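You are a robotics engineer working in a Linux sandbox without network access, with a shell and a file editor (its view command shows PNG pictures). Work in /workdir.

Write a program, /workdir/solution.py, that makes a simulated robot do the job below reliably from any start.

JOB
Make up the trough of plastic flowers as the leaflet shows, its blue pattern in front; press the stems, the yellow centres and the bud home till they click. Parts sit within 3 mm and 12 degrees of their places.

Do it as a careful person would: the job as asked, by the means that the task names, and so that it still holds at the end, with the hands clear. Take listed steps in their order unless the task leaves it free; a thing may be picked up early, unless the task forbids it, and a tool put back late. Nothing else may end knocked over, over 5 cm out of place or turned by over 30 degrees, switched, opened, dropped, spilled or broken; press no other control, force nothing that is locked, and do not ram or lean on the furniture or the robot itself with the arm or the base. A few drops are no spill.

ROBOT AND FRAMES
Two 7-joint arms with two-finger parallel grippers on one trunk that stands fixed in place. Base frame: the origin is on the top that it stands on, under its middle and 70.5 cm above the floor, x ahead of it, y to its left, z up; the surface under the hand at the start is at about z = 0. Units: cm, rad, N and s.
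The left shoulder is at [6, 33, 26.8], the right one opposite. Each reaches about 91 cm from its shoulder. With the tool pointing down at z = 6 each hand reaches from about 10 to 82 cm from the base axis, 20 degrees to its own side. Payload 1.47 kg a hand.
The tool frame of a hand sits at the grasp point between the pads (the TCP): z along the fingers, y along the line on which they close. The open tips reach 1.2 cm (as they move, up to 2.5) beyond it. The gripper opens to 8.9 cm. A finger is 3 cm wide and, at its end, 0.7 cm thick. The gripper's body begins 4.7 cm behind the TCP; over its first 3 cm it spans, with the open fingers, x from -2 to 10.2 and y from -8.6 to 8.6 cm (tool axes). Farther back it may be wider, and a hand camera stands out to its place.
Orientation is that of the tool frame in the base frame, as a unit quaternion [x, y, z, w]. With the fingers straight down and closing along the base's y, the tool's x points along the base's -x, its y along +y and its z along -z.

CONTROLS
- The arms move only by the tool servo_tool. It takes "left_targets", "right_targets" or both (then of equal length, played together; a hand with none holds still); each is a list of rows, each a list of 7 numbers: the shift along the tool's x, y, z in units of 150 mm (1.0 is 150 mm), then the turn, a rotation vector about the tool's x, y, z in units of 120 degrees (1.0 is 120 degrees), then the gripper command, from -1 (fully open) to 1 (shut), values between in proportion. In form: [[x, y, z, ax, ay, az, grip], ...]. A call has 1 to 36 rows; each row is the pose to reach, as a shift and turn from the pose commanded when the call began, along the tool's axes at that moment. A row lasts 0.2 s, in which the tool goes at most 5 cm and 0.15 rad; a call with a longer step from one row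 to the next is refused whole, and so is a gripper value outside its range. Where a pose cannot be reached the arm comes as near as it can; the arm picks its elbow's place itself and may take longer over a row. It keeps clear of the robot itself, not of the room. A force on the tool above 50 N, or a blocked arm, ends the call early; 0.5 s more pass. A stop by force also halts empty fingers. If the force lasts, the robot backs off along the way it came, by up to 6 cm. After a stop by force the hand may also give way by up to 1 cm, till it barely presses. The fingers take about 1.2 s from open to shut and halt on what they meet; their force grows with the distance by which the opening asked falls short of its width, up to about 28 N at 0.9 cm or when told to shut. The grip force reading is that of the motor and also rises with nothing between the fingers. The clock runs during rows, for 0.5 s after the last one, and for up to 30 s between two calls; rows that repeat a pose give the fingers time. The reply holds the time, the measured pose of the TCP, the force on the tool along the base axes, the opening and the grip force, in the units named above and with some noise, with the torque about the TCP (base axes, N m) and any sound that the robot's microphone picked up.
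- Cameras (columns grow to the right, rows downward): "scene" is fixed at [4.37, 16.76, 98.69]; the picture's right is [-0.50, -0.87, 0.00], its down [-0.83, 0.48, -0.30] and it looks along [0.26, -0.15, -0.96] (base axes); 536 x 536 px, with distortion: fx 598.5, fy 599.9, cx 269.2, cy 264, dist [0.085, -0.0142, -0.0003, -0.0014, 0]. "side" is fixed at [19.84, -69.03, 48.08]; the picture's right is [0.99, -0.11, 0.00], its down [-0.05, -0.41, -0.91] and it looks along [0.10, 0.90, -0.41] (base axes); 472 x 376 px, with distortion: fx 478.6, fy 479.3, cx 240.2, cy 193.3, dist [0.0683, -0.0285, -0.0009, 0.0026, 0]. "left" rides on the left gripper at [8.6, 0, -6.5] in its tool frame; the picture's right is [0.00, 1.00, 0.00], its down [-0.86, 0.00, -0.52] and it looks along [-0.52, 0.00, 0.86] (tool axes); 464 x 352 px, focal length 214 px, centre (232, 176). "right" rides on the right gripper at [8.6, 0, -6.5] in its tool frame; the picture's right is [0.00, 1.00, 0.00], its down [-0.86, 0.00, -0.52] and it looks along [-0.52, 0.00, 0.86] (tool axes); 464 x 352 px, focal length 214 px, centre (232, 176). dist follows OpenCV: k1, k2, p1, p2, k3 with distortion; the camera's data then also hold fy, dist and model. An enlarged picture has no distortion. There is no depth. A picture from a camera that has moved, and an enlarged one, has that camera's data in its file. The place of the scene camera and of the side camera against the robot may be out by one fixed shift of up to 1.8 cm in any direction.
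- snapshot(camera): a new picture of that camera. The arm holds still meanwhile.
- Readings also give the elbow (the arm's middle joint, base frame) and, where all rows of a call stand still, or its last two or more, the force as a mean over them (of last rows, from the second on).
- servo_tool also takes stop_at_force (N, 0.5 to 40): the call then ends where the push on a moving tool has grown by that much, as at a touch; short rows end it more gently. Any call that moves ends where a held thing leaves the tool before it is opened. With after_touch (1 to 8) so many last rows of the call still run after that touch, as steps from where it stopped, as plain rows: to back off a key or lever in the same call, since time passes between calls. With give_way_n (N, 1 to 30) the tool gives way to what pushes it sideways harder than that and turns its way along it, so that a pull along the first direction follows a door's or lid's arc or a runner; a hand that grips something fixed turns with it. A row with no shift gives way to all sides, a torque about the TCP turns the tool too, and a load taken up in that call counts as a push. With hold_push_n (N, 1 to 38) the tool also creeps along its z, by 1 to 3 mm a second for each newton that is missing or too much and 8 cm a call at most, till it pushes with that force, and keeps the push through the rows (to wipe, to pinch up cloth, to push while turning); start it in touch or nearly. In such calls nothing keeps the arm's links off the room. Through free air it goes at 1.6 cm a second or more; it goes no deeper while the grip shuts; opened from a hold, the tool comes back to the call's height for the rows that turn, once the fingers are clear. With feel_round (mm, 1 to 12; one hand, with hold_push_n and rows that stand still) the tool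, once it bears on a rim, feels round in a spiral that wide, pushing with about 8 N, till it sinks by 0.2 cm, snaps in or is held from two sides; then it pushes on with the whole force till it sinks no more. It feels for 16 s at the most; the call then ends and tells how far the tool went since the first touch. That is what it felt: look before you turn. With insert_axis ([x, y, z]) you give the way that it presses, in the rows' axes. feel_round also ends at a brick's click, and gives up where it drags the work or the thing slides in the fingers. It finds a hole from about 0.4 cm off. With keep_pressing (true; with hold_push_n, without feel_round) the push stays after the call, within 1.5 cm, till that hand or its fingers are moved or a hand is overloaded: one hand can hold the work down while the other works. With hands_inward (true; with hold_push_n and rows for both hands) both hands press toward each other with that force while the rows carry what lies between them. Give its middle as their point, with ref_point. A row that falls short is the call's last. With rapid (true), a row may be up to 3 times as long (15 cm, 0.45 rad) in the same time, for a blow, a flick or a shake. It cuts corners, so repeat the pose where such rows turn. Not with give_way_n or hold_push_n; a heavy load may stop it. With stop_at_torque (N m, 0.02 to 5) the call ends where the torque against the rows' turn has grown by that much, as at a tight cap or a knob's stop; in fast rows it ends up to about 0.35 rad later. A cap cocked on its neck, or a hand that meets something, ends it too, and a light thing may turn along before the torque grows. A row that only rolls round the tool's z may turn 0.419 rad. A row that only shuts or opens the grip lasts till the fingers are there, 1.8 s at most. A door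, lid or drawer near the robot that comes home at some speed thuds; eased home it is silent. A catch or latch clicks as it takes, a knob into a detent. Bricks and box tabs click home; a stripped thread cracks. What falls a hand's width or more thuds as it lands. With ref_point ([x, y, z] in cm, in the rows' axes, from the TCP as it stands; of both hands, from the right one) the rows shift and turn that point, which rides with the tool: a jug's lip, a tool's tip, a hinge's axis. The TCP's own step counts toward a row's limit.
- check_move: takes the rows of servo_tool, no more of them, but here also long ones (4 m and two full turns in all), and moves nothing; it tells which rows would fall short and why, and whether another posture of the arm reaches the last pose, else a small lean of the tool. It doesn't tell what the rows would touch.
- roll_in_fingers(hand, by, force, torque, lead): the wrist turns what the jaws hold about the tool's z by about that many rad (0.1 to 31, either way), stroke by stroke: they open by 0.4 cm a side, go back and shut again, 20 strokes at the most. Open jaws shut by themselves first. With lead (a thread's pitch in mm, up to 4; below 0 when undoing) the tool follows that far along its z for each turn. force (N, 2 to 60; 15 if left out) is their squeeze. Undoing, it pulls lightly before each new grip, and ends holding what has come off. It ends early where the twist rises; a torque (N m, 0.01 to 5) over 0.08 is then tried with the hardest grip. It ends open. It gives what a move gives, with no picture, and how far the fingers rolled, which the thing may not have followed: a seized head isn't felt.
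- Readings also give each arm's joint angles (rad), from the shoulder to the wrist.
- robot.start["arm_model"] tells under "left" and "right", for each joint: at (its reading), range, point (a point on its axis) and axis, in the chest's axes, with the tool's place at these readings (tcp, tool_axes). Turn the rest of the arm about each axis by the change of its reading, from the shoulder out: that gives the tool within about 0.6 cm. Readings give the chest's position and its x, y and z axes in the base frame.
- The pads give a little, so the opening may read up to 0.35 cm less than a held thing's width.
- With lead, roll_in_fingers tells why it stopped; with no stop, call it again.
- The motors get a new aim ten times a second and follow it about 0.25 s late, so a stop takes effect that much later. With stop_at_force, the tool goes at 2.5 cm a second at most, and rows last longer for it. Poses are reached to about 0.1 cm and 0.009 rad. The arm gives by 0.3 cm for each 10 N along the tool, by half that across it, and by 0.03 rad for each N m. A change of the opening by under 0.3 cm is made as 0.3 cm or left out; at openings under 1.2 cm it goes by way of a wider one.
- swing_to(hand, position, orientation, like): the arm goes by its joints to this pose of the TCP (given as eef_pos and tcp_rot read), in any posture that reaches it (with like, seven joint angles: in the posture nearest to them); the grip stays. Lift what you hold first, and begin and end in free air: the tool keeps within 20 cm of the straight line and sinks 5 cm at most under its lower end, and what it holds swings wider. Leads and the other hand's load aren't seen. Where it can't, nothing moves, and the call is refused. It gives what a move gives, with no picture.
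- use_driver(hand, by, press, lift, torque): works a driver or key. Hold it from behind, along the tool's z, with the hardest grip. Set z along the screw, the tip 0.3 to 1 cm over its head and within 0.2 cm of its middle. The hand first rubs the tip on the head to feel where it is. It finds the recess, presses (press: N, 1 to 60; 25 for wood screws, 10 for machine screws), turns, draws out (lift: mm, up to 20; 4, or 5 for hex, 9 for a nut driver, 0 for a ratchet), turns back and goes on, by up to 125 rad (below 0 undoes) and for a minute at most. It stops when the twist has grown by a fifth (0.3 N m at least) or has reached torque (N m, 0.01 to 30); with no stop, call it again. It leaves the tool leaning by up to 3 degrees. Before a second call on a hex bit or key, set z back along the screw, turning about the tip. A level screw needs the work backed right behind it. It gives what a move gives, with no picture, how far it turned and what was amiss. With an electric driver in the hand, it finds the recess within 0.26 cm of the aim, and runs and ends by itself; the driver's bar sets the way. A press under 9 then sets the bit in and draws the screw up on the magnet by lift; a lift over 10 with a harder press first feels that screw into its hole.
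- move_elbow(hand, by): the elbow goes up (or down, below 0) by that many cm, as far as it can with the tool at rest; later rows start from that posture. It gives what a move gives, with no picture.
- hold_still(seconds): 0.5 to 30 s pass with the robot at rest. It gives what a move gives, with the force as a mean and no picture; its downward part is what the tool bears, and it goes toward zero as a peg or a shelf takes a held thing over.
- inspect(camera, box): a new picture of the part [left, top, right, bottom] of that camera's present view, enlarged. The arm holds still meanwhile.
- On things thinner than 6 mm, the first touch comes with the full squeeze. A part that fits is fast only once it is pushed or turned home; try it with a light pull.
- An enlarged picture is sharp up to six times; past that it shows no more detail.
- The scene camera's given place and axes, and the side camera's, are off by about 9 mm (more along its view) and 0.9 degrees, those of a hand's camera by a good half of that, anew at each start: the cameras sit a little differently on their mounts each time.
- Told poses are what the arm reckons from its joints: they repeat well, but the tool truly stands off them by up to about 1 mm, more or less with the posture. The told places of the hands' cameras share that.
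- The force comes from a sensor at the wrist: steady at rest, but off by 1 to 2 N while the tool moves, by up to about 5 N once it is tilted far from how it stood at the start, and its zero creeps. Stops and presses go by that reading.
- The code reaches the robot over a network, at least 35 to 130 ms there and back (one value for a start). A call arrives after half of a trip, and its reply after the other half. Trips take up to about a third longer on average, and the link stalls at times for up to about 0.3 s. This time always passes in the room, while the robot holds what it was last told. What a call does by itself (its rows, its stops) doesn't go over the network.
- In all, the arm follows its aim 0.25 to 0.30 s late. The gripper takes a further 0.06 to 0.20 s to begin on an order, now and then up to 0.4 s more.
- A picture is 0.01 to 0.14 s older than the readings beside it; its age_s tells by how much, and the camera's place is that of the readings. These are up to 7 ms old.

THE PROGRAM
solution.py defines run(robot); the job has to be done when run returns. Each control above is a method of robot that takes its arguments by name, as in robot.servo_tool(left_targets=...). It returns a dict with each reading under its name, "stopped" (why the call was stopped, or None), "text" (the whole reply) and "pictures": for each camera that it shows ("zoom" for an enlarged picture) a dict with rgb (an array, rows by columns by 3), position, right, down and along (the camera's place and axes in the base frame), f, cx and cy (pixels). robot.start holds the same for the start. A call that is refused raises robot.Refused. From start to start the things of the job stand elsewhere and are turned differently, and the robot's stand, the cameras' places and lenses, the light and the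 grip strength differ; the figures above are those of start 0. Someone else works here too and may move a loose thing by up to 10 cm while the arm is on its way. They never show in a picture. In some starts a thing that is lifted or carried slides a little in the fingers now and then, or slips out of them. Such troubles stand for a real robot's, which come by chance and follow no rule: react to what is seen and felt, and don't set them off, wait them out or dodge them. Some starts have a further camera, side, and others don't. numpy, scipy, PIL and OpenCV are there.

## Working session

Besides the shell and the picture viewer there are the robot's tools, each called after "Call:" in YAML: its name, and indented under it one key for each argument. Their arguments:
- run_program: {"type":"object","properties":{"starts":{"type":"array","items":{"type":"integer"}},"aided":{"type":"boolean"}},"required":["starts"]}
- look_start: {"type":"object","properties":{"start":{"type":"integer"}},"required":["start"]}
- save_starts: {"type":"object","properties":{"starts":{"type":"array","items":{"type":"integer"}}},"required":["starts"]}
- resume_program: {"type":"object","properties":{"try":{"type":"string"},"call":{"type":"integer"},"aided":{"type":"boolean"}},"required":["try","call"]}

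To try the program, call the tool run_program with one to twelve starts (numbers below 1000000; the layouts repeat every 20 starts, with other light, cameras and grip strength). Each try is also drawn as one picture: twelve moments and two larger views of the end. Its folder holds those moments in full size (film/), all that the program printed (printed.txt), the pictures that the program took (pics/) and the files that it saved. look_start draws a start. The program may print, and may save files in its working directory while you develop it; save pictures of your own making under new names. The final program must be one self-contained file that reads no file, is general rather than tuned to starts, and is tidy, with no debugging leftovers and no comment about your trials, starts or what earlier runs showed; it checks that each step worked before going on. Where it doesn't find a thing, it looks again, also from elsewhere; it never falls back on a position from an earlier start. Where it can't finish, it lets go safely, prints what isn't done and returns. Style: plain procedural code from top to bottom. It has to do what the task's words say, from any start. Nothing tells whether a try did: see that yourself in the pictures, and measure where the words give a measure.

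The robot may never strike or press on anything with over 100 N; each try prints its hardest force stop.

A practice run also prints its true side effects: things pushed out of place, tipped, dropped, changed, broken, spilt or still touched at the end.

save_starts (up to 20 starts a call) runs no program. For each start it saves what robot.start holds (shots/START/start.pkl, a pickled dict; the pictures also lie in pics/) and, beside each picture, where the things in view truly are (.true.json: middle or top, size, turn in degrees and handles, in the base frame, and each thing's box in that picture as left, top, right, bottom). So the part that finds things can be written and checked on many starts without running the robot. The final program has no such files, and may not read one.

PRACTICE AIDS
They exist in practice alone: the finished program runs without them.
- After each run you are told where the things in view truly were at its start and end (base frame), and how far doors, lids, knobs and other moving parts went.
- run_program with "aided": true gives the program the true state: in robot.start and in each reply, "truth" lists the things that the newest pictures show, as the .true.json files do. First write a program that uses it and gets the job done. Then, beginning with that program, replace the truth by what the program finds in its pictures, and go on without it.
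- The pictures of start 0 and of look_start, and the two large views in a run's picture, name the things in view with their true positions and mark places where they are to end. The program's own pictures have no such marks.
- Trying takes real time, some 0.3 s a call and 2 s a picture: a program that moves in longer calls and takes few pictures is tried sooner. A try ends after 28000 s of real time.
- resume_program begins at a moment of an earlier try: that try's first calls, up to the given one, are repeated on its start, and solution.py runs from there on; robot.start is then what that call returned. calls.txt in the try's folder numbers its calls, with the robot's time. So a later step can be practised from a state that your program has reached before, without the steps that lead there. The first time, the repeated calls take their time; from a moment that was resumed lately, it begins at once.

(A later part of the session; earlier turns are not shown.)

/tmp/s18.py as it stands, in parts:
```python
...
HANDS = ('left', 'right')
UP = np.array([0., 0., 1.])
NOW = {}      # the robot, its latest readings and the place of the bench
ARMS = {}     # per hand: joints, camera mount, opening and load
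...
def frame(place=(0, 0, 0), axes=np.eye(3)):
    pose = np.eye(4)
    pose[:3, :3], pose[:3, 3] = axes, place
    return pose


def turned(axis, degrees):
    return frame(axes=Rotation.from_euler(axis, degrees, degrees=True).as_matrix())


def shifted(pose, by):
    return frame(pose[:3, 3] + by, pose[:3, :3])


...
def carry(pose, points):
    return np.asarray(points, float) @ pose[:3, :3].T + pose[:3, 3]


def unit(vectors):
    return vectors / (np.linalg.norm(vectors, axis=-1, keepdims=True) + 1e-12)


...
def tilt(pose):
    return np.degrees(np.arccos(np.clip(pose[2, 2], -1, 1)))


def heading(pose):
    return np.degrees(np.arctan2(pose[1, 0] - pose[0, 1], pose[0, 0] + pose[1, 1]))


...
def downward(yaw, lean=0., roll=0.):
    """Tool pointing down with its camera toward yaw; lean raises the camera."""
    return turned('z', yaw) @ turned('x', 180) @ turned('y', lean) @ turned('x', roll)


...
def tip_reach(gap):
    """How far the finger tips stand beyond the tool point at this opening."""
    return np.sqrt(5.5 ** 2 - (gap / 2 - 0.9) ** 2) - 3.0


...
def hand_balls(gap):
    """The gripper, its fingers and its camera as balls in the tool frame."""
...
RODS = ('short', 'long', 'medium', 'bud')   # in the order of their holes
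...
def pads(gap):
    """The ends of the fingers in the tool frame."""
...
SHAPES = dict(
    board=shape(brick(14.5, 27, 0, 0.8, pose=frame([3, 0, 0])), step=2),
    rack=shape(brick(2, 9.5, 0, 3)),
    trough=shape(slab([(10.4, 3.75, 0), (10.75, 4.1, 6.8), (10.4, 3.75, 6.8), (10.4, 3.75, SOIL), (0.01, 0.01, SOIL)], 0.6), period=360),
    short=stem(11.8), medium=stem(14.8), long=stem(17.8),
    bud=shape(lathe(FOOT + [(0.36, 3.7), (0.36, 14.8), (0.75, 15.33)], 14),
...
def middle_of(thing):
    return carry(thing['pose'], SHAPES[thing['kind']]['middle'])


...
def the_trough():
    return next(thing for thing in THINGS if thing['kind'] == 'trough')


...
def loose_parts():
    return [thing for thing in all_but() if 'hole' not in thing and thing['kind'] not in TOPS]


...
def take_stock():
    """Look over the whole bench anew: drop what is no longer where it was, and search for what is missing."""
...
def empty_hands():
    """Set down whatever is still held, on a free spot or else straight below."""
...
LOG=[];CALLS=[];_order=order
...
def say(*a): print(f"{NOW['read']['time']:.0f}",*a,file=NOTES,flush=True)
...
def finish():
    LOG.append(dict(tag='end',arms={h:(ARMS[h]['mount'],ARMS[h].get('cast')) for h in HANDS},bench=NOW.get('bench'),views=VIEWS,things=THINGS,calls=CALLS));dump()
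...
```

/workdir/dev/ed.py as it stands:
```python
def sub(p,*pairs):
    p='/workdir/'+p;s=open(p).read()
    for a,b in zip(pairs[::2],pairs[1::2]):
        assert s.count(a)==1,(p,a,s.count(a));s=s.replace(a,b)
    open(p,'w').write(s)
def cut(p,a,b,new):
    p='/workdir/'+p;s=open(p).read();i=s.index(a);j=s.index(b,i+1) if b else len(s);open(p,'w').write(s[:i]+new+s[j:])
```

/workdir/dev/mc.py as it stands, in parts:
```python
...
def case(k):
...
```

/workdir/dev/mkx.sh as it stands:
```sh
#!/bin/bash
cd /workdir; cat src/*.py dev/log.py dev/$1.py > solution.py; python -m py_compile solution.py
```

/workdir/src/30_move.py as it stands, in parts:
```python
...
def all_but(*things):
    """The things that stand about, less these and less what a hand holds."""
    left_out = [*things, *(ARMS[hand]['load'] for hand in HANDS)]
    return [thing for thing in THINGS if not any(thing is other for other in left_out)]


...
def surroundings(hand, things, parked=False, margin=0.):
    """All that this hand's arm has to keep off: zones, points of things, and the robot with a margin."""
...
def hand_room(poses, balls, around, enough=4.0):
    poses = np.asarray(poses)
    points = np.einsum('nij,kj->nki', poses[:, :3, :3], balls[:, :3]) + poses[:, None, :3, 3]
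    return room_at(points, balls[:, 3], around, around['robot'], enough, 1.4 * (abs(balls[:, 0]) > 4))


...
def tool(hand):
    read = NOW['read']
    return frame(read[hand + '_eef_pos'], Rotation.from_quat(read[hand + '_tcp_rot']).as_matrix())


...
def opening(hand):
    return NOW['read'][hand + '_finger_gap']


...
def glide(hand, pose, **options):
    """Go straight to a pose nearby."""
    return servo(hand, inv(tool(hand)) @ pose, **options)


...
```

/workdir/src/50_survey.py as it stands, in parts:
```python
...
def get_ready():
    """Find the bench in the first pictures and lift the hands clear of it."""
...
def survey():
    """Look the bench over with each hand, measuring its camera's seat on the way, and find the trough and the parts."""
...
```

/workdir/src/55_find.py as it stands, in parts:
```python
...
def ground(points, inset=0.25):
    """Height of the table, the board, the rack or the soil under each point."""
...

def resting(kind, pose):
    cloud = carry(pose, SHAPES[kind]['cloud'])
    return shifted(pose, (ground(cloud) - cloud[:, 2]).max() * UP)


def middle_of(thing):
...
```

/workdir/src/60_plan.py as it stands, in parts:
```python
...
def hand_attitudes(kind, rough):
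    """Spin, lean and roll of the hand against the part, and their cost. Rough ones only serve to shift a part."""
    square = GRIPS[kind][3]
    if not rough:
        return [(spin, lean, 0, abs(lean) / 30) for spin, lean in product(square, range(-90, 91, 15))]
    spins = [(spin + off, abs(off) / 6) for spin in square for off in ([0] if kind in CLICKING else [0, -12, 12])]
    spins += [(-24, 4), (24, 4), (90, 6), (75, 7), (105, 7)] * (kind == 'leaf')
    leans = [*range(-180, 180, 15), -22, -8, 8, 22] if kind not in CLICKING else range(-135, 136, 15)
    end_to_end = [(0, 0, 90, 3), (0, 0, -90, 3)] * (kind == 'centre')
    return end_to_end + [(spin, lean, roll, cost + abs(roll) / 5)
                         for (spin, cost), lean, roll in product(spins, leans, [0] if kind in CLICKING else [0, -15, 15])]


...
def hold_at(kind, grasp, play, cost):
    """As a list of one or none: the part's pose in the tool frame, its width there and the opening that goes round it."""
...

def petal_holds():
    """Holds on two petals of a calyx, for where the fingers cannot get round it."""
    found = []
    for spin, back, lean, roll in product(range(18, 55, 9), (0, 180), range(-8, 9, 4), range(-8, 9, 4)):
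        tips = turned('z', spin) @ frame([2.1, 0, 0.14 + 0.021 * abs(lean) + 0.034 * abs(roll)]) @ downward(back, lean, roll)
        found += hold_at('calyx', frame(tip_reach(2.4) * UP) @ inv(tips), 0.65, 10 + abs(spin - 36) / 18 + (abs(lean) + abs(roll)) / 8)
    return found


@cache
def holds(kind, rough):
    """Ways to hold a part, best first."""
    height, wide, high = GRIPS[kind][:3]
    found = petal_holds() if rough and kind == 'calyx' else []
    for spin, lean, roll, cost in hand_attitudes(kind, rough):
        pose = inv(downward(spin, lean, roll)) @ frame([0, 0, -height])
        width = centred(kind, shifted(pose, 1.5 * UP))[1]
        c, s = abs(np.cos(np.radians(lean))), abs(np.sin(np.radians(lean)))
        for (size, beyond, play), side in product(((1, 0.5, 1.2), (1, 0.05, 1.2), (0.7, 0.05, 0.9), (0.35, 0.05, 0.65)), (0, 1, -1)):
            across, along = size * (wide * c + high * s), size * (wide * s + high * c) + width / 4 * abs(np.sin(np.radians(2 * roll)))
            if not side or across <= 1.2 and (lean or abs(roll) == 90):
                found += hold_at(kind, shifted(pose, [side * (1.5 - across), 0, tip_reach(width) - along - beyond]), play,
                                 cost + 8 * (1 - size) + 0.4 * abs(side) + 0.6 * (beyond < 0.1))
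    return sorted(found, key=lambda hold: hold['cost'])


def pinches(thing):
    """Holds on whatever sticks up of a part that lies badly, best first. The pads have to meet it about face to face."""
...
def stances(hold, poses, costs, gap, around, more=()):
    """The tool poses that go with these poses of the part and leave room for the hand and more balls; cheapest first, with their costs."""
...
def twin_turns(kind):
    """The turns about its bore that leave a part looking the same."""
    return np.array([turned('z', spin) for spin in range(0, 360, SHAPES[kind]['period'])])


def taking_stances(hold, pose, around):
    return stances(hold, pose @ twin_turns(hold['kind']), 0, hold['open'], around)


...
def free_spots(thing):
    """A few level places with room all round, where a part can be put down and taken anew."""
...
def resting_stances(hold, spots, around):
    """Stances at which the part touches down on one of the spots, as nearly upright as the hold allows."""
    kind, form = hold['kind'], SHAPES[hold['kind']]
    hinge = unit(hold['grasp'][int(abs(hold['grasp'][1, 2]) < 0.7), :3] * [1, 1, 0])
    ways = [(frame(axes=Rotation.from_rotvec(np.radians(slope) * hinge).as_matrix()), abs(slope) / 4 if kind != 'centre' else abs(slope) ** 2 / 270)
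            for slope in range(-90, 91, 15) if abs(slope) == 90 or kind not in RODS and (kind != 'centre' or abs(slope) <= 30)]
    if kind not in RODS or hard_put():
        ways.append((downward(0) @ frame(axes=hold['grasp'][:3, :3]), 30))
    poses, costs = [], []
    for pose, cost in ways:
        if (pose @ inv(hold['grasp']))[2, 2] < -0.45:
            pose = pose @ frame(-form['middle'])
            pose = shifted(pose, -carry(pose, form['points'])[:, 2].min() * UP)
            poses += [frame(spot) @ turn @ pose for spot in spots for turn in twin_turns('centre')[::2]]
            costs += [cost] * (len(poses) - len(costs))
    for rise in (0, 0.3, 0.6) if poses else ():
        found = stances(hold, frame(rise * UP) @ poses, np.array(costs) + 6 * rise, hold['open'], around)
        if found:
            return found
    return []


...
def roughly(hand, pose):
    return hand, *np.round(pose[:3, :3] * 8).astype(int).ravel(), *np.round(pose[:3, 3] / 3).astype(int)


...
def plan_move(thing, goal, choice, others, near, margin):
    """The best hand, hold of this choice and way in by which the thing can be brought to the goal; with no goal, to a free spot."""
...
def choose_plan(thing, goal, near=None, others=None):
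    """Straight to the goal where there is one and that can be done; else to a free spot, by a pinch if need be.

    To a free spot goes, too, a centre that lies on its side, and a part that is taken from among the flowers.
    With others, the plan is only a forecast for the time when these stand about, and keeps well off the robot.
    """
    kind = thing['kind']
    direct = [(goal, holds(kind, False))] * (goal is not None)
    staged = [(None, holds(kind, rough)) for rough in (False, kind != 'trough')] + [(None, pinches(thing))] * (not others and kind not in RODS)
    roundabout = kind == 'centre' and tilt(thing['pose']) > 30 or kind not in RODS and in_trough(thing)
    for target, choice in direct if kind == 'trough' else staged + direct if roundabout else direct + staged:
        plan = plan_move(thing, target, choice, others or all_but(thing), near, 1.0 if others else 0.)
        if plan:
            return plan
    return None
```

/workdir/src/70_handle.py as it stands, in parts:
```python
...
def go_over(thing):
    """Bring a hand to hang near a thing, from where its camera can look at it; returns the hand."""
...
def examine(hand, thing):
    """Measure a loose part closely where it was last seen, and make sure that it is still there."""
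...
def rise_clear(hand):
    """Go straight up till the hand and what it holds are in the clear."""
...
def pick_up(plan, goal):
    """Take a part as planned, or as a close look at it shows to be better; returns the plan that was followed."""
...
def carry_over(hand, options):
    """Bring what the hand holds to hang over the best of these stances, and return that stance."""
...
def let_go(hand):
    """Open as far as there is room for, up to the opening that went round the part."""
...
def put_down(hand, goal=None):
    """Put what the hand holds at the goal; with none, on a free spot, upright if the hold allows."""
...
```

```bash
cd /workdir; sed -n 1,140p src/30_move.py; ls -la runs | tail -15; grep -n "note(" src/* | wc -l
```

```text
# ---------------------------------------------------------------- clearance

BOARD_TOP = 0.8
# A zone is the pose of its middle and its half sizes. Those of the furniture are given from
# the bench frame, which lies on the table under the trough's place on the board.
FURNITURE = [
    (frame([2.45, 46.75, 0]) @ turned('z', -9.4), (11, 16.8, 41.5)),   # trolley
    (frame([2.45, 46.75, 43]) @ turned('z', -9.4), (12.5, 18.8, 1.5)), # room over its top, which the forearm passes
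    (frame([26.75, 52.5, 0]) @ turned('z', 4), (8.8, 20.3, 110)),      # shelves
    (frame([6, -45, 0]), (17, 15.5, 7.5)),                             # mallet and box
    (frame([38.5, -53.5, 0]), (21.5, 16.5, 30)),                       # cans and bottle
    (frame([30.1, 2, 11.1]) @ turned('y', 27), (5, 21.2, 15.5))]       # leaflet
BOARD = (frame([3, 0, 0]), (14.5, 27, BOARD_TOP))
TABLE = (frame([45, 15, -5]), (55, 105, 5))
POST = (frame([0.25, 0, 0]), (8.25, 6, 110))
# The fingers are to stay out of the cups on the stems, whose petals would catch on them.
LIDS = dict(small=lathe([(0.9, 1.8), (1.3, 1.8), (1.7, 1.8)])[0][0], large=lathe([(2.6, 2.45), (3.0, 2.45)], 48)[0][0])
FREE_AIR = 1.2
STIFF = 0.1


def on_bench(zones):
    return [(NOW['bench'] @ pose, half) for pose, half in zones]


def points_of(things):
    return np.vstack([carry(thing['pose'], SHAPES[thing['kind']]['cloud']) for thing in things] + [[0, 0, -99]])


def all_but(*things):
    """The things that stand about, less these and less what a hand holds."""
    left_out = [*things, *(ARMS[hand]['load'] for hand in HANDS)]
    return [thing for thing in THINGS if not any(thing is other for other in left_out)]


def forget(thing):
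    THINGS[:] = [other for other in THINGS if other is not thing]


def surroundings(hand, things, parked=False, margin=0.):
    """All that this hand's arm has to keep off: zones, points of things, and the robot with a margin."""
    other = HANDS[hand == 'left']
    joints = ARMS[other]['park'] if parked else joints_now(other)
    balls = hand_balls(WIDEST)[::4]
    robot = [np.c_[arm_points(other, joints)[0], ARM_BALLS[:, 3] + 1.4],
             np.c_[carry(tool_at(other, joints), balls[:, :3]), balls[:, 3] + 2.8]]
    for x, y, z in (ARMS[h]['shoulder'] for h in HANDS):
        robot.append([(x, y, height, 7.5 if height < 3 else 8.3) for height in np.linspace(0, z - 3, 10)])
    points = np.vstack([points_of(things), *(carry(thing['pose'], LIDS[thing['kind']]) for thing in things if thing['kind'] in LIDS and 'hole' in thing)])
    return dict(zones=[(inv(pose), half) for pose, half in on_bench(FURNITURE + [BOARD] + NOW['unknown']) + [TABLE, POST]],
                things=cKDTree(points), sketch=cKDTree(thinned(points, 0.8)),
                robot=np.vstack(robot) + [0, 0, 0, margin], others=len(robot[0]) + len(robot[1]),
                flowers=cKDTree(points_of([thing for thing in things if 'hole' in thing and thing['kind'] not in RODS])))


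def room_at(points, radii, around, robot, enough=4.0, leeway=0.):
    """Least gap between each set of balls and the surroundings, as far as it matters. Balls with leeway may come nearer to the robot."""
    flat = points.reshape(-1, 3)
    reach = enough + radii.max()
    gap = around['sketch' if radii.min() > 4 else 'things'].query(flat, distance_upper_bound=reach)[0]
    robot = robot[np.linalg.norm(robot[:, :3] - np.clip(robot[:, :3], flat.min(0), flat.max(0)), axis=1) < reach + robot[:, 3]]
    gap = np.minimum(gap, (cdist(flat, robot[:, :3]) - robot[:, 3]).min(1, initial=99) + np.resize(leeway, len(flat)))
    for inward, half in around['zones']:
        beyond = np.maximum(abs(carry(inward, flat)) - half, 0)
        gap = np.minimum(gap, np.sqrt(np.einsum('ij,ij->i', beyond, beyond)))
    return np.minimum((gap.reshape(points.shape[:2]) - radii).min(1), enough)


def hand_room(poses, balls, around, enough=4.0):
    poses = np.asarray(poses)
    points = np.einsum('nij,kj->nki', poses[:, :3, :3], balls[:, :3]) + poses[:, None, :3, 3]
    return room_at(points, balls[:, 3], around, around['robot'], enough, 1.4 * (abs(balls[:, 0]) > 4))


def arm_room(hand, joints, around):
    """Least gap of the arm to its surroundings and to itself, for each row of joint angles."""
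    points, far = arm_points(hand, joints), ARM_LINK >= 4
    robot = around['robot'] - [0, 0, 0, 1.3]
    room = np.minimum(room_at(points[:, far], ARM_BALLS[far, 3], around, robot),
                      room_at(points[:, ~far], ARM_BALLS[~far, 3], around, robot[:around['others']]))
    origins, axes = links(hand, joints)
    ends = origins[:, 6, None] + np.einsum('nij,kj->nki', axes[:, 6], [[0, 0, -2], [0, 0, -9], [8.9, 0, -7], [-4.2, 0, -9]])
    ends, radii = np.concatenate([ends, points[:, far]], 1), np.r_[3, 4.5, 2.3, 2.6, ARM_BALLS[far, 3]]
    own = np.linalg.norm(ends[:, :, None] - points[:, None, ARM_LINK == 1], axis=3) - radii[:, None] - 7.0
    load = ARMS[hand]['load']
    if load is not None and load['kind'] in RODS:
        rod = carry(load['grasp'], np.linspace(-3, SHAPES[load['kind']]['height'], 6)[:, None] * UP)
        rod = origins[:, 6, None] + np.einsum('nij,kj->nki', axes[:, 6], rod)
        room = np.minimum(room, (np.linalg.norm(rod[:, :, None] - points[:, None], axis=3) - ARM_BALLS[:, 3] - 2).min((1, 2)))
    return np.minimum(room, own.min((1, 2)))


def load_balls(thing, grasp):
    """Balls round a thing that is held; grasp is its pose in the tool frame."""
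    cloud = thinned(SHAPES[thing['kind']]['cloud'], 0.7 + 0.8 * (thing['kind'] == 'trough'))
    return np.c_[carry(grasp, cloud), np.full(len(cloud), 0.1)]


def carried_balls(hand):
    """The hand with what it holds; a hanging stem gets room to slide down."""
    arm = ARMS[hand]
    balls = hand_balls(NOW['read'][hand + '_finger_gap'])
    if arm['load'] is None:
        return balls
    grasp = arm['load']['grasp']
    slid = [[*carry(grasp, -depth * UP), 0.5] for depth in range(1, 4 if arm['load']['kind'] in RODS and tilt(tool(hand) @ grasp) < 30 else 0)]
    return np.vstack([balls, load_balls(arm['load'], grasp), *slid])


def best_postures(hand, poses, around, first=None):
    """Postures for the first pose, best first, from which the arm can glide through all the poses; and their costs."""
    first = joints = postures(hand, poses[0], 120) if first is None else first
    usual = abs(first[:, 2]) + 0.6 * abs(first[:, 4]) + 0.15 * abs(first - joints_now(hand)).sum(1)
    cost = usual
    for k, pose in enumerate(poses):
        if not len(first):
            break
        if k:
            joints = led(hand, joints, straight(poses[k - 1], pose, 6))[-1]
        nimble, room, slack = agility(hand, joints), arm_room(hand, joints, around), spare(joints, ARMS[hand]['range'])
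        awkward = 6 * np.maximum(0.45 - slack, 0) + 6 * np.clip(-spare(joints, NATURAL), 0, 1)
        cost = np.maximum(cost, usual + awkward.sum(1) + 30 * np.maximum(0.22 - nimble, 0) + 1.5 * (4 - room))
        good = (nimble > STIFF) & (room > 0.5) & (slack.min(1) > 0.05)
        good &= np.linalg.norm(links(hand, joints)[0][:, 6] - pose[:3, 3], axis=1) < 0.6
        ranks = [n for n in np.argsort(cost) if good[n]][:80]
        first, joints, usual, cost = first[ranks], joints[ranks], usual[ranks], cost[ranks]
    return first, cost


def between(a, b):
    """Postures on the straight line from a to b, a small move of the tool apart."""
    return np.linspace(a, b, int(abs(b - a) @ [8, 8, 6, 6, 4, 4, 4] * 2.5) + 2)


def find_way(hand, goal, around, patience):
    """Postures that lead to the goal along straight, clear lines of the joints; two trees grow till they meet."""
    start, balls, chance = joints_now(hand), carried_balls(hand), NOW['chance']

    def room(joints):
drwxr-xr-x  4 agent agent 12288 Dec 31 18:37 033_start84
drwxr-xr-x  4 agent agent 12288 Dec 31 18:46 033_start87
drwxr-xr-x  4 agent agent 12288 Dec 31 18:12 033_start89
drwxr-xr-x  4 agent agent  4096 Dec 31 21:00 034_start100
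drwxr-xr-x  4 agent agent 12288 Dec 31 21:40 034_start101
drwxr-xr-x  4 agent agent 12288 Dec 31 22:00 034_start102
drwxr-xr-x  4 agent agent 12288 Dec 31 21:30 034_start103
drwxr-xr-x  4 agent agent 12288 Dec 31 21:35 034_start104
drwxr-xr-x  4 agent agent 16384 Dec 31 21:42 034_start105
drwxr-xr-x  4 agent agent 12288 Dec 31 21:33 034_start106
drwxr-xr-x  4 agent agent 12288 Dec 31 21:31 034_start107
drwxr-xr-x  4 agent agent 12288 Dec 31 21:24 034_start108
drwxr-xr-x  4 agent agent 12288 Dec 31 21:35 034_start109
drwxr-xr-x  4 agent agent 12288 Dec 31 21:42 034_start110
drwxr-xr-x  4 agent agent 12288 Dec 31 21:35 034_start111
19
```

```bash
cd /workdir; export OMP_NUM_THREADS=1 OPENBLAS_NUM_THREADS=1; ls -lt --time-style=full-iso dev src | head -5; cp -r src src_bak_035pre
cat > /tmp/e1.py <<'EOF'
exec(open('dev/ed.py').read())
P='src/60_plan.py'
sub(P,'''def petal_holds():
    """Holds on two petals of a calyx, for where the fingers cannot get round it."""
    found = []
    for spin, back, lean, roll in product(range(18, 55, 9), (0, 180), range(-8, 9, 4), range(-8, 9, 4)):
        tips = turned('z', spin) @ frame([2.1, 0, 0.14 + 0.021 * abs(lean) + 0.034 * abs(roll)]) @ downward(back, lean, roll)
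        found += hold_at('calyx', frame(tip_reach(2.4) * UP) @ inv(tips), 0.65, 10 + abs(spin - 36) / 18 + (abs(lean) + abs(roll)) / 8)
    return found
''','''@cache
def petal_holds():
    """Holds on two petals of a calyx, for where the fingers cannot get round it."""
    found = []
    for spin, back, lean, roll in product(range(18, 55, 9), (0, 180), range(-8, 9, 4), range(-8, 9, 4)):
        tips = turned('z', spin) @ frame([2.1, 0, 0.14 + 0.021 * abs(lean) + 0.034 * abs(roll)]) @ downward(back, lean, roll)
        found += hold_at('calyx', frame(tip_reach(2.4) * UP) @ inv(tips), 0.65, 10 + abs(spin - 36) / 18 + (abs(lean) + abs(roll)) / 8)
    return sorted(found, key=lambda hold: hold['cost'])


@cache
def hub_holds():
    """Holds on the hub of a calyx that lies upside down, by a corner of the pads. Leaning ones serve to turn it over."""
    found = []
    for spin, lean, side, play in product(range(0, 72, 18), (0, 15, 30, 45, 60), (1, -1), (2.6, 0.8)):
        corner = turned('x', 180) @ frame(-0.16 * UP) @ downward(spin, side * lean)
        found += hold_at('calyx', frame([-1.15 * side, 0, tip_reach(1.6) - 0.36]) @ inv(corner), play, 3 - play)
    return sorted(found, key=lambda hold: hold['cost'])
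''',
'''    found = petal_holds() if rough and kind == 'calyx' else []
    for spin, lean, roll, cost in hand''','''    found = []
    for spin, lean, roll, cost in hand''',
'''    staged = [(None, holds(kind, rough)) for rough in (False, kind != 'trough')] + [(None, pinches(thing))] * (not others and kind not in RODS)
''','''    weak = [petal_holds() if tilt(thing['pose']) < 90 else hub_holds()] * (kind == 'calyx') + [pinches(thing)] * (kind not in RODS)
    staged = [(None, choice) for choice in [holds(kind, False), holds(kind, kind != 'trough')] + weak * (not others)]
''',
"hold['grasp'][:3, :3]), 30))","hold['grasp'][:3, :3]), 36))",
'''    for rise in (0, 0.3, 0.6) if poses else ():
        found = stances(hold, frame(rise * UP) @ poses, np.array(costs) + 6 * rise, hold['open'], around)
        if found:
            return found
    return []
''','''    found = []
    for rise in (0, 0.3, 0.6, 0.9) if poses else ():
        found += stances(hold, frame(rise * UP) @ poses, np.array(costs) + 4 * rise, hold['open'], around)
        found.sort(key=lambda stance: stance[0])
        if found and found[0][0] < 22:
            break
    return found
''')
sub('src/55_find.py','''def resting(kind, pose):
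    cloud = carry(pose, SHAPES[kind]['cloud'])
    return shifted(pose, (ground(cloud) - cloud[:, 2]).max() * UP)
''','''def resting(kind, pose):
    """The pose raised or lowered onto what is under it, whose edges are known only roughly."""
    cloud = carry(pose, SHAPES[kind]['cloud'])
    return shifted(pose, min(((ground(cloud, inset) - cloud[:, 2]).max() for inset in (0.25, 0.75)), key=abs) * UP)
''')
EOF
python /tmp/e1.py
cat > /tmp/h.py <<'EOF'
exec(open('/workdir/dev/lib.py').read())
H=hub_holds();print(len(H))
for h in H[:12]:
    T=turned('x',180)@inv(h['grasp']);T[2,3]+=1.16;b=hand_balls(1.5);print(round(h['width'],2),round(h['open'],1),round(180-tilt(T)),'lowest',round((carry(T,b[:,:3])[:,2]-b[:,3]).min(),2))
EOF
python /tmp/h.py
(timeout 100 python dev/mc.py 1 90 1002 20 22 30 35 1011 1012 1015 1023 > /tmp/a.txt 2>&1 &) ; timeout 100 python dev/mc.py 1 80 29 34 25 24 1006; cat /tmp/a.txt; cat dev/why2.py | head -40
```

```text
dev:
total 17540
-rw-r--r-- 1 agent agent     737 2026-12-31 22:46:09.690610195 +0000 s10.py
-rw-r--r-- 1 agent agent    1404 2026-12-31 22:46:09.687712353 +0000 mc.py
-rw-r--r-- 1 agent agent  224858 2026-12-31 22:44:33.495283980 +0000 v.png
80
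1.6 4.2 0 lowest 0.64
1.6 4.2 0 lowest 0.64
1.6 4.2 15 lowest 0.64
1.6 4.2 15 lowest 0.64
1.6 4.2 30 lowest 0.64
1.6 4.2 30 lowest 0.64
1.6 4.2 45 lowest 0.64
1.6 4.2 45 lowest -0.32
1.6 4.2 60 lowest 0.64
1.6 4.2 60 lowest -3.44
1.6 4.2 0 lowest 0.64
1.6 4.2 0 lowest 0.64
(29, 18, 'leaf', 0, 78, [-0.8, -17.0, 1.8]) NONE 4s
(34, 1, 'leaf', 0, 78, [-7.8, 13.3, 1.8]) NONE 3s
(25, 4, 'leaf', 1, 78, [-1.1, -6.1, 8.0]) NONE 3s
(24, 9, 'calyx', 2, 180, [-1.2, 2.7, 7.6]) NONE 9s
(1006, 4, 'calyx', 1, 180, [-1.2, -5.2, 7.6]) NONE 9s
(1002, 5, 'calyx', 1, 180, [-7.6, -13.7, 1.4]) stage c54 w1.6 21s
exec(open('/workdir/dev/why.py').read())
def blame(hand,q,ar):
    P=arm_points(hand,q)[0];out=[]
    for k,(inward,half) in enumerate(ar['zones']):
        g=np.linalg.norm(np.maximum(abs(carry(inward,P))-half,0),axis=1)-ARM_BALLS[:,3];out.append((g.min(),f'z{k}/L{ARM_LINK[g.argmin()]}'))
    R=ar['robot'];g=cdist(P,R[:,:3])-R[:,3]-ARM_BALLS[:,3,None];g[ARM_LINK<4,ar['others']:]=99;i,j=np.unravel_index(g.argmin(),g.shape);out.append((g.min(),('col' if j>=ar['others'] else 'other')+f'/L{ARM_LINK[i]}'))
    g=ar['sketch'].query(P)[0]-ARM_BALLS[:,3];out.append((g.min(),f'things/L{ARM_LINK[g.argmin()]}'))
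    r=arm_room(hand,q,ar)[0];m=min(out)
    return m[1] if m[0]<r+0.05 else 'self'
def explain(t,roughs=(False,True)):
    print('--',t['kind'],t['colour'],middle_of(t),'T',round(tilt(t['pose'])),'axis',t['pose'][:3,2],'bench',NOW['bench'][:2,3])
    A={h:surroundings(h,all_but(t),parked=True) for h in HANDS};around=dict(A['left'],robot=A['left']['robot'][A['left']['others']:])
    for rough in roughs:
        S={}
        for h in holds(t['kind'],rough):
            for c,P in taking_stances(h,t['pose'],around): S.setdefault(roughly('x',P),(h,P))
        print(' rough',rough,len(S),'stances')
        for hand in HANDS:
            C=Counter();best=[]
            for h,P in S.values():
                Q=postures(hand,P,120)
                if not len(Q): C['no ik']+=1;continue
                Q=Q[agility(hand,Q)>STIFF]
                if not len(Q): C['stiff']+=1;continue
                r=arm_room(hand,Q,A[hand])
                if r.max()<.5: b=blame(hand,Q[r.argmax()],A[hand]);C[b]+=1;best.append((round(r.max(),1),b,lean(P),yaw(P)));continue
                cs=best_postures(hand,[shifted(P,5*UP),P],A[hand])[1]
                if not len(cs): C['no glide']+=1;continue
                w=way_out(P,hand_balls(round(h['width']+LET_GO,1)),load_balls(h,h['grasp']),A[hand],True)
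                if not w: C['no way out']+=1;continue
                if not len(best_postures(hand,[*w[::-1],P],A[hand])[0]): C['no glide out']+=1;continue
                C['OK']+=1;best.append((9,round(cs[0]),lean(P),yaw(P)))
            print('  ',hand,dict(C),[tuple(float(x) if not isinstance(x,str) else x for x in b) for b in sorted(best,key=lambda b:-b[0])[:5]])
def from_log(n,t,kind,run='030'):
    L,E=replay(f'runs/{run}_start{n}');THINGS[:]=[dict(x) for x in E['things']] if t is None else [];NOW['read']=dict(NOW['read'])
    if t is not None: things_at(E,t)
    for hand in HANDS: NOW['read'][hand+'_joint angles']=ARMS[hand]['park']
    return [x for x in loose_parts() if x['kind']==kind]
```

```bash
cd /workdir; export OMP_NUM_THREADS=1 OPENBLAS_NUM_THREADS=1
cat > /tmp/h.py <<'EOF'
import sys;sys.argv=['x','1','0']
exec(open('/workdir/dev/mc.py').read().split("if __name__")[0])
def stats(t,choice,label):
    A={h:surroundings(h,all_but(t),parked=True) for h in HANDS};around=dict(A['left'],robot=A['left']['robot'][A['left']['others']:])
    n=0;m=0;sp=free_spots(t);p=0;ex=[]
    for h in choice:
        n+=1;s=taking_stances(h,t['pose'],around)
        if s:
            m+=1
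            if m<6: r=resting_stances(h,sp,around);ex.append((round(h['width'],1),lean(s[0][1]),round(r[0][0]) if r else None))
    print(label,n,'holds',m,'with stances',ex)
t,g,d=case(29);print(d);stats(t,holds('leaf',True),'rough');stats(t,pinches(t),'pinch')
c=carry(t['pose'],SHAPES['leaf']['cloud']);print(c[:,2].min(),c[:,2].max(),[ (round(h['width'],1),round(h['cost'],1)) for h in holds('leaf',True) if h['width']>6][:5])
t,g,d=case(24);print(d);stats(t,hub_holds(),'hub');print(carry(inv(the_trough()['pose']),middle_of(t)))
t,g,d=case(1006);print(d);stats(t,hub_holds(),'hub');print(carry(inv(the_trough()['pose']),middle_of(t)))
EOF
timeout 200 python /tmp/h.py; cat /tmp/a.txt; grep -h "examine-leaf" runs/03[0-4]*/notes.txt | grep -oE "T[0-9]+$" | sort | uniq -c | sort -k1 -n -r | head -20 | tr '\n' ' '; echo; grep -h "examine-calyx" runs/03[0-4]*/notes.txt | grep -oE "T[0-9]+$" | sort | uniq -c | sort -k1 -n -r | head -20| tr '\n' ' '
```

```text
(29, 18, 'leaf', 0, 78, [-0.8, -17.0, 1.8])
rough 6510 holds 0 with stances []
pinch 114 holds 0 with stances []
0.8 3.051345015980875 [(np.float64(7.2), 6.0), (np.float64(7.2), 6.0), (np.float64(7.2), 6.0), (np.float64(7.2), 6.0), (np.float64(7.2), 6.0)]
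(24, 9, 'calyx', 2, 180, [-1.2, 2.7, 7.6])
hub 80 holds 0 with stances []
[-2.691 -1.25   6.78 ]
(1006, 4, 'calyx', 1, 180, [-1.2, -5.2, 7.6])
hub 80 holds 0 with stances []
[ 5.168 -1.233  6.78 ]
(1002, 5, 'calyx', 1, 180, [-7.6, -13.7, 1.4]) stage c54 w1.6 21s
(20, 18, 'calyx', 2, 180, [0.4, -13.6, 1.4]) stage c50 w1.6 23s
    208 T0      37 T1       4 T76       3 T22       2 T3       1 T86       1 T72       1 T7       1 T4       1 T2       1 T147 
    128 T0      38 T1      28 T2       6 T3       4 T35       1 T180       1 T177 
```

```bash
cd /workdir; export OMP_NUM_THREADS=1 OPENBLAS_NUM_THREADS=1
cat > /tmp/h.py <<'EOF'
import sys;sys.argv=['x','1','0']
exec(open('/workdir/dev/mc.py').read().split("if __name__")[0])
t,g,d=case(29);print(d,t['pose'].round(2))
A=surroundings('left',all_but(t),parked=True);around=dict(A,robot=A['robot'][A['others']:])
R=[]
for h in holds('leaf',True):
    for tw in twin_turns('leaf'):
        T=t['pose']@tw@inv(h['grasp'])
        if T[2,2]<-0.8 and abs(T[2,1])<.45:
            b=hand_balls(round(h['open'],1));P=carry(T,b[:,:3]);sh=hand_balls(round(h['width']-.3,1));S=carry(T,sh[:,:3])
            R.append((round(float(hand_room([T],b,around,.8)[0]),2),round(float((P[:,2]-b[:,3]).min()),2),round(float((S[:,2]-sh[:,3]).min()),2),round(float(h['width']),1),round(h['cost'],1)))
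print(len(R),sorted(R,reverse=True)[:8]);print(sorted(R,key=lambda r:-r[2])[:5])
print([(o['kind'],round(float(np.linalg.norm(middle_of(o)-middle_of(t))),1)) for o in all_but(t) if np.linalg.norm(middle_of(o)-middle_of(t))<9])
for k in (34,41,44,52):
    t,g,d=case(k);print(d,[(o['kind'],round(float(np.linalg.norm(middle_of(o)-middle_of(t))),1)) for o in all_but(t) if np.linalg.norm(middle_of(o)-middle_of(t))<9])
EOF
timeout 200 python /tmp/h.py; cat /tmp/a.txt|tail -n +3; grep -H -A3 -E "examine-leaf.*T(7[0-9]|86)$" runs/03[0-4]*/notes.txt | cut -c1-170 | head -24
```

```text
(29, 18, 'leaf', 0, 78, [-0.8, -17.0, 1.8]) [[ 0.94  0.07 -0.34 30.01]
 [-0.35  0.2  -0.92  6.82]
 [ 0.    0.98  0.21  1.64]
 [ 0.    0.    0.    1.  ]]
790 [(-0.02, 1.58, 1.34, 7.1, 12.2), (-0.02, 1.58, 1.34, 7.1, 12.2), (-0.07, 1.65, 1.4, 7.2, 12.2), (-0.1, 1.22, 0.87, 7.2, 9.4), (-0.1, 1.22, 0.87, 7.2, 9.4), (-0.16, 1.38, 1.09, 7.2, 11.8), (-0.18, 1.01, 0.66, 7.2, 9.0), (-0.18, 0.62, 0.49, 6.9, 13.2)]
[(-1.13, 1.67, 1.41, 7.2, 12.2), (-0.28, 1.67, 1.41, 7.2, 12.2), (-0.07, 1.65, 1.4, 7.2, 12.2), (-0.47, 1.65, 1.4, 7.2, 12.2), (-0.84, 1.67, 1.38, 7.2, 12.2)]
[('large', 7.8), ('large', 6.9), ('small', 6.1)]
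(34, 1, 'leaf', 0, 78, [-7.8, 13.3, 1.8]) [('calyx', 7.7), ('centre', 8.1), ('centre', 8.7)]
(41, 5, 'centre', 1, 90, [9.3, -13.5, 1.6]) []
(44, 5, 'leaf', 2, 0, [4.9, 16.4, 1.7]) [('centre', 8.1)]
(52, 18, 'small', 0, 0, [-1.5, -17.4, 1.7]) [('small', 6.8)]
(22, 10, 'calyx', 1, 180, [-7.2, -14.8, 1.4]) stage c50 w1.6 20s
runs/030_start63/notes.txt:798 examine-leaf s0.32 [32.19 32.35  2.81] d [-1.43 -3.2   1.14] r [ -5. -91.  61.] T86
runs/030_start63/notes.txt-798 TROUBLE the green leaf is not where it was
runs/030_start63/notes.txt-885 trough [30.54 12.98  0.8 ] -90.00000000000001 33.6834716796875 [30.47 12.9   0.73]
runs/030_start63/notes.txt-885 found [('leaf', 'green', array([32.34, 30.05,  1.67]), 1)] []
--
runs/033_start73/notes.txt:567 examine-leaf s0.26 [40.24 38.42  3.77] d [-2.28  2.93  2.12] r [-72.  11.  21.] T72
runs/033_start73/notes.txt-567 TROUBLE the green leaf is not where it was
runs/033_start73/notes.txt-642 trough [30.48 13.08  0.8 ] -90.00000000000001 32.399513244628906 [30.46 13.    0.8 ]
runs/033_start73/notes.txt-642 found [('leaf', 'green', array([34.43, 35.48,  1.66]), 0)] []
--
runs/033_start74/notes.txt:931 examine-leaf s0.65 [16.69 35.03  1.01] d [-0.18  0.   -0.02] r [-1. -0. -0.] T76
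runs/033_start74/notes.txt-943 GRIP leaf green right c59 lean -14 yaw 10 w7.21 gap 6.44 F4.3 [ 0.1 -0.6  0.2] off [ 0.04  0.   -0.03] stage
runs/033_start74/notes.txt-947 grasp-leaf s0.99 w0.99 [1.2  0.01 1.47] d [0.05 0.01 0.19] r [-0. -0.  0.] gap 6.4
runs/033_start74/notes.txt-965 down [35.9  31.21  0.79] lean -15 yaw 300 [-0.3 -0.8 -0.1]
runs/033_start74/notes.txt:983 examine-leaf s0.95 [35.63 31.75  1.79] d [-0.27  0.54  0.13] r [-66. -38.   1.] T76
runs/033_start74/notes.txt:1004 examine-leaf s0.96 [35.69 31.73  1.78] d [ 0.06 -0.02 -0.01] r [-0.  0.  0.] T76
runs/033_start74/notes.txt-1018 TEXT stopped in row 1 (right hand): the held thing left the tool; the commanded pose is now the measured one ['stopped in row 1 (right han
runs/033_start74/notes.txt-1018 GRIP leaf green right c43 lean 14 yaw 121 w7.21 gap 6.83 F10.3 [-0.3 -0.5 -0.3] off [-0.06  0.02  0.02] stage
runs/033_start74/notes.txt-1021 grasp-leaf s0.99 w0.99 [-2.65  0.01  1.17] d [-0.07  0.01  0.3 ] r [ 0. -0. -0.] gap 6.16
--
runs/034_start111/notes.txt:1329 examine-leaf s0.82 [41.8  31.08  1.8 ] d [ 0.04  0.03 -0.06] r [-1. -2.  0.] T76
runs/034_start111/notes.txt-1346 TEXT stopped in row 1 (left hand): the held thing left the tool; the commanded pose is now the measured one ['stopped in row 1 (left hand
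runs/034_start111/notes.txt-1346 GRIP leaf green left c55 lean 30 yaw 183 w7.21 gap 6.53 F5.8 [1.  0.4 2.8] off [ 0.05 -0.06  0.03] stage
runs/034_start111/notes.txt-1353 grasp-leaf s0.99 w0.98 [-0.39 -0.01  2.53] d [-0.15 -0.    0.27] r [ 0. -0.  0.] gap 6.4
```

```bash
cd /workdir; export OMP_NUM_THREADS=1 OPENBLAS_NUM_THREADS=1; pkill -f mc.py
cat > /tmp/e1.py <<'EOF'
exec(open('dev/ed.py').read())
sub('src/60_plan.py',"""    end_to_end = [(0, 0, 90, 3), (0, 0, -90, 3)] * (kind == 'centre')
""","""    end_to_end = [(0, 0, roll, 3 if kind == 'centre' else 40) for roll in (90, -90)] * (kind in ('centre', 'leaf'))
""")
EOF
python /tmp/e1.py
cat > dev/t14.py <<'EOF'
import traceback
def tell(name,t):
    d=[x for x in LOG if x.get('truth')][-1]['truth'];m=middle_of(t)
    x=min((x for x in d if name in x['name']),key=lambda x:np.linalg.norm(np.array(x['centre'])-m),default=None)
    say('TRUTH',x and (x['centre'],x['yaw'],x['tilt']),'mine',m,round(tilt(t['pose'])),round(heading(t['pose'])))
def smalls(n):
    for t in [t for t in loose_parts() if t['kind']=='small'][:n]:
        try:
            p=plan_move(t,None,holds('small',False),all_but(t),None,0.)
            h=pick_up(p,None)['hand'];g=ARMS[h]['load']
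            say('SMALL gap',opening(h),'twist',np.degrees(Rotation.from_matrix(g['grasp'][:3,:3]@g['taken'][:3,:3].T).as_rotvec()).round(1))
            put_down(h)
        except Trouble as e: say('T',e);empty_hands()
def flip():
    t=max((t for t in loose_parts() if t['kind']=='calyx'),key=lambda t:-abs(middle_of(t)[0]-NOW['bench'][0,3]))
    h=go_over(t);examine(h,t)
    _cp=choose_plan
    steep=[x for x in holds('calyx',False) if 0.45<abs(x['grasp'][2,2])<0.75]
    globals()['choose_plan']=lambda thing,goal,near=None,others=None: plan_move(thing,None,steep,all_but(thing),near,0.)
    h=pick_up(choose_plan(t,None),None)['hand'];globals()['choose_plan']=_cp
    around=surroundings(h,all_but());poses=[];costs=[];F=SHAPES['calyx'];hinge=unit(t['grasp'][1,:3]*[1,1,0])
    for s in (-135,-120,120,135):
        P=frame(axes=Rotation.from_rotvec(np.radians(s)*hinge).as_matrix())@frame(-F['middle']);P=shifted(P,-carry(P,F['points'])[:,2].min()*UP)
        for rise in (0.3,1,1.8):
            for sp in free_spots(t)[:2]:
                for tw in twin_turns('centre')[::2]: poses.append(frame(sp+rise*UP)@tw@P);costs.append(3*rise+(135-abs(s))/10)
    carry_pose=carry_over(h,stances(t,np.array(poses),np.array(costs),t['open'],around));glide(h,carry_pose,pace=0.4,stop_at_force=3);let_go(h)
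    say('released at',round(tilt(t['pose'])));t['pose']=resting('calyx',frame(middle_of(t))@turned('x',180)@frame(-F['middle']));rise_clear(h)
    examine(h,t);tell('calyx',t)
    for k in range(3):
        if tilt(t['pose'])<20: break
        p=choose_plan(t,None)
        if not p: say('NO PLAN');break
        try:
            h=pick_up(p,None)['hand'];put_down(h);say('put',round(tilt(tool(h)@t['grasp'])));examine(h,t);tell('calyx',t)
        except Trouble as e:
            say('T',e);empty_hands();take_stock();t=max((t for t in loose_parts() if t['kind']=='calyx'),key=lambda t:tilt(t['pose']));tell('calyx',t)
def run(robot):
    NOW.update(robot=robot, read=robot.start, settled=True, clicks=0, whim=0., shunned=Counter(), chance=np.random.default_rng(0))
    try:
        get_ready();survey();smalls(2);flip()
    except Exception: say(traceback.format_exc()[-900:])
    finally: finish()
EOF
bash dev/mkx.sh t14; timeout 60 python dev/mc.py 1 50 29 34
```

```text
(29, 18, 'leaf', 0, 78, [-0.8, -17.0, 1.8]) NONE 4s
(34, 1, 'leaf', 0, 78, [-7.8, 13.3, 1.8]) stage c97 w1.4 4s
```

Call:
run_program:
  starts: [107,103,110]
  aided: true

```text
start 107: the program ran to its end; ended at 257 s after 185 calls; force stops 0; side effects: fl calyx2 is still touched; picture: runs/036_start107/film.png
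truly, at the start (base frame, cm): white flower trough middle [30.5, 13.0, 4.2], turned -90.0 degrees; leaf pair middle [24.5, 35.5, 1.7], turned -90.0 degrees; green calyx middle [17.8, 23.6, 0.6], turned -107.0 degrees; large red petal cup middle [24.5, -9.8, 2.0], turned -90.0 degrees; small red petal cup middle [23.8, -1.2, 1.8], turned -85.0 degrees; leaf pair middle [33.5, 35.5, 1.7], turned -90.0 degrees; green calyx middle [37.8, 29.7, 1.4], turned -6.0 degrees; large pink petal cup middle [33.5, -9.8, 2.0], turned -90.0 degrees; small pink petal cup middle [35.5, -2.2, 1.8], turned -90.0 degrees; leaf pair middle [42.5, 35.5, 1.7], turned -90.0 degrees; green calyx middle [44.5, 28.0, 1.4], turned -90.0 degrees; large orange petal cup middle [42.5, -9.8, 2.0], turned -90.0 degrees; small orange petal cup middle [44.5, -2.2, 1.8], turned -90.0 degrees; short green stem middle [44.0, 15.5, 6.7], turned 0.0 degrees; yellow flower centre middle [27.9, 31.9, 1.6], turned -133.0 degrees; long green stem middle [44.0, 10.5, 9.7], turned 0.0 degrees
truly, at the end (base frame, cm): white flower trough middle [30.5, 13.0, 4.2], turned -90.0 degrees; leaf pair middle [24.5, 35.5, 1.7], turned -90.0 degrees; green calyx middle [17.8, 23.6, 0.6], turned -107.0 degrees; large red petal cup middle [24.5, -9.8, 2.0], turned -90.0 degrees; small red petal cup middle [23.4, -1.9, 1.8], turned 124.0 degrees; leaf pair middle [33.5, 35.5, 1.7], turned -90.0 degrees; green calyx middle [37.9, 29.9, 3.4], turned -3.0 degrees; large pink petal cup middle [33.5, -9.8, 2.0], turned -90.0 degrees; small pink petal cup middle [37.4, -2.9, 1.8], turned -146.0 degrees; leaf pair middle [42.5, 35.5, 1.7], turned -90.0 degrees; green calyx middle [44.5, 28.0, 1.4], turned -90.0 degrees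; large orange petal cup middle [42.5, -9.8, 2.0], turned -90.0 degrees; small orange petal cup middle [44.5, -2.2, 1.8], turned -90.0 degrees; short green stem middle [44.0, 15.5, 6.7], turned 0.0 degrees; yellow flower centre middle [27.9, 31.9, 1.6], turned -133.0 degrees; long green stem middle [44.0, 10.5, 9.7], turned 0.0 degrees

start 103: the program ran to its end; ended at 213 s after 150 calls; force stops 0; side effects: none; picture: runs/036_start103/film.png
truly, at the start (base frame, cm): white flower trough middle [30.5, 13.0, 4.2], turned -90.0 degrees; leaf pair middle [25.6, 37.8, 1.7], turned -4.0 degrees; green calyx middle [26.5, 28.0, 1.4], turned -90.0 degrees; large red petal cup middle [17.5, -9.5, 1.3], turned 40.0 degrees; small red petal cup middle [21.6, 2.1, 1.8], turned -70.0 degrees; leaf pair middle [33.5, 35.5, 1.7], turned -90.0 degrees; green calyx middle [39.1, 22.1, 1.4], turned 100.0 degrees; large pink petal cup middle [35.3, -9.9, 2.0], turned -93.0 degrees; small pink petal cup middle [35.5, -2.2, 1.8], turned -90.0 degrees; leaf pair middle [42.5, 35.5, 1.7], turned -90.0 degrees; green calyx middle [44.5, 28.0, 1.4], turned -90.0 degrees; large orange petal cup middle [42.5, -9.8, 2.0], turned -90.0 degrees; small orange petal cup middle [44.5, -2.2, 1.8], turned -90.0 degrees; short green stem middle [44.0, 15.5, 6.7], turned 0.0 degrees; yellow flower centre middle [26.6, 32.3, 1.6], turned -134.0 degrees; long green stem middle [44.0, 10.5, 9.7], turned 0.0 degrees
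truly, at the end (base frame, cm): white flower trough middle [30.5, 13.0, 4.2], turned -90.0 degrees; leaf pair middle [25.6, 37.8, 1.7], turned -4.0 degrees; green calyx middle [26.5, 28.0, 1.4], turned -90.0 degrees; large red petal cup middle [17.5, -9.5, 1.3], turned 40.0 degrees; small red petal cup middle [26.5, -7.0, 1.8], turned -44.0 degrees; leaf pair middle [33.5, 35.5, 1.7], turned -90.0 degrees; green calyx middle [39.1, 22.1, 1.4], turned 100.0 degrees; large pink petal cup middle [35.3, -9.9, 2.0], turned -93.0 degrees; small pink petal cup middle [38.0, 2.9, 1.8], turned -92.0 degrees; leaf pair middle [42.5, 35.5, 1.7], turned -90.0 degrees; green calyx middle [44.5, 28.0, 1.4], turned -90.0 degrees; large orange petal cup middle [42.5, -9.8, 2.0], turned -90.0 degrees; small orange petal cup middle [44.5, -2.2, 1.8], turned -90.0 degrees; short green stem middle [44.0, 15.5, 6.7], turned 0.0 degrees; yellow flower centre middle [26.6, 32.3, 1.6], turned -134.0 degrees; long green stem middle [44.0, 10.5, 9.7], turned 0.0 degrees

start 110: the program ran to its end; ended at 245 s after 170 calls; force stops 0; side effects: none; picture: runs/036_start110/film.png
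truly, at the start (base frame, cm): white flower trough middle [30.5, 13.0, 4.2], turned -90.0 degrees; leaf pair middle [24.5, 35.5, 1.7], turned -90.0 degrees; green calyx middle [26.5, 28.0, 1.4], turned -90.0 degrees; large red petal cup middle [24.5, -9.8, 2.0], turned -90.0 degrees; small red petal cup middle [31.2, -2.8, 1.8], turned -47.0 degrees; leaf pair middle [17.7, 36.2, 0.9], turned -29.0 degrees; green calyx middle [39.9, 10.1, 1.4], turned 124.0 degrees; large pink petal cup middle [33.5, -9.8, 2.0], turned -90.0 degrees; small pink petal cup middle [38.9, -1.7, 1.8], turned -168.0 degrees; leaf pair middle [42.5, 35.5, 1.7], turned -90.0 degrees; green calyx middle [44.5, 28.0, 1.4], turned -90.0 degrees; large orange petal cup middle [42.5, -9.8, 2.0], turned -90.0 degrees; small orange petal cup middle [44.5, -2.2, 1.8], turned -90.0 degrees; short green stem middle [44.0, 15.5, 6.7], turned 0.0 degrees; yellow flower centre middle [18.0, 11.9, 0.8], turned 92.0 degrees; long green stem middle [44.0, 10.5, 9.7], turned 0.0 degrees
truly, at the end (base frame, cm): white flower trough middle [30.5, 13.0, 4.2], turned -90.0 degrees; leaf pair middle [24.5, 35.5, 1.7], turned -90.0 degrees; green calyx middle [26.5, 28.0, 1.4], turned -90.0 degrees; large red petal cup middle [24.5, -9.8, 2.0], turned -90.0 degrees; small red petal cup middle [28.6, -3.1, 1.8], turned 166.0 degrees; leaf pair middle [17.7, 36.2, 0.9], turned -29.0 degrees; green calyx middle [39.9, 10.1, 1.4], turned 124.0 degrees; large pink petal cup middle [33.5, -9.8, 2.0], turned -90.0 degrees; small pink petal cup middle [37.5, -2.9, 1.8], turned -98.0 degrees; leaf pair middle [42.5, 35.5, 1.7], turned -90.0 degrees; green calyx middle [44.5, 28.0, 1.4], turned -90.0 degrees;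 large orange petal cup middle [42.5, -9.8, 2.0], turned -90.0 degrees; small orange petal cup middle [44.5, -2.2, 1.8], turned -90.0 degrees; short green stem middle [44.0, 15.5, 6.7], turned 0.0 degrees; yellow flower centre middle [18.0, 11.9, 0.8], turned 92.0 degrees; long green stem middle [44.0, 10.5, 9.7], turned 0.0 degrees
```

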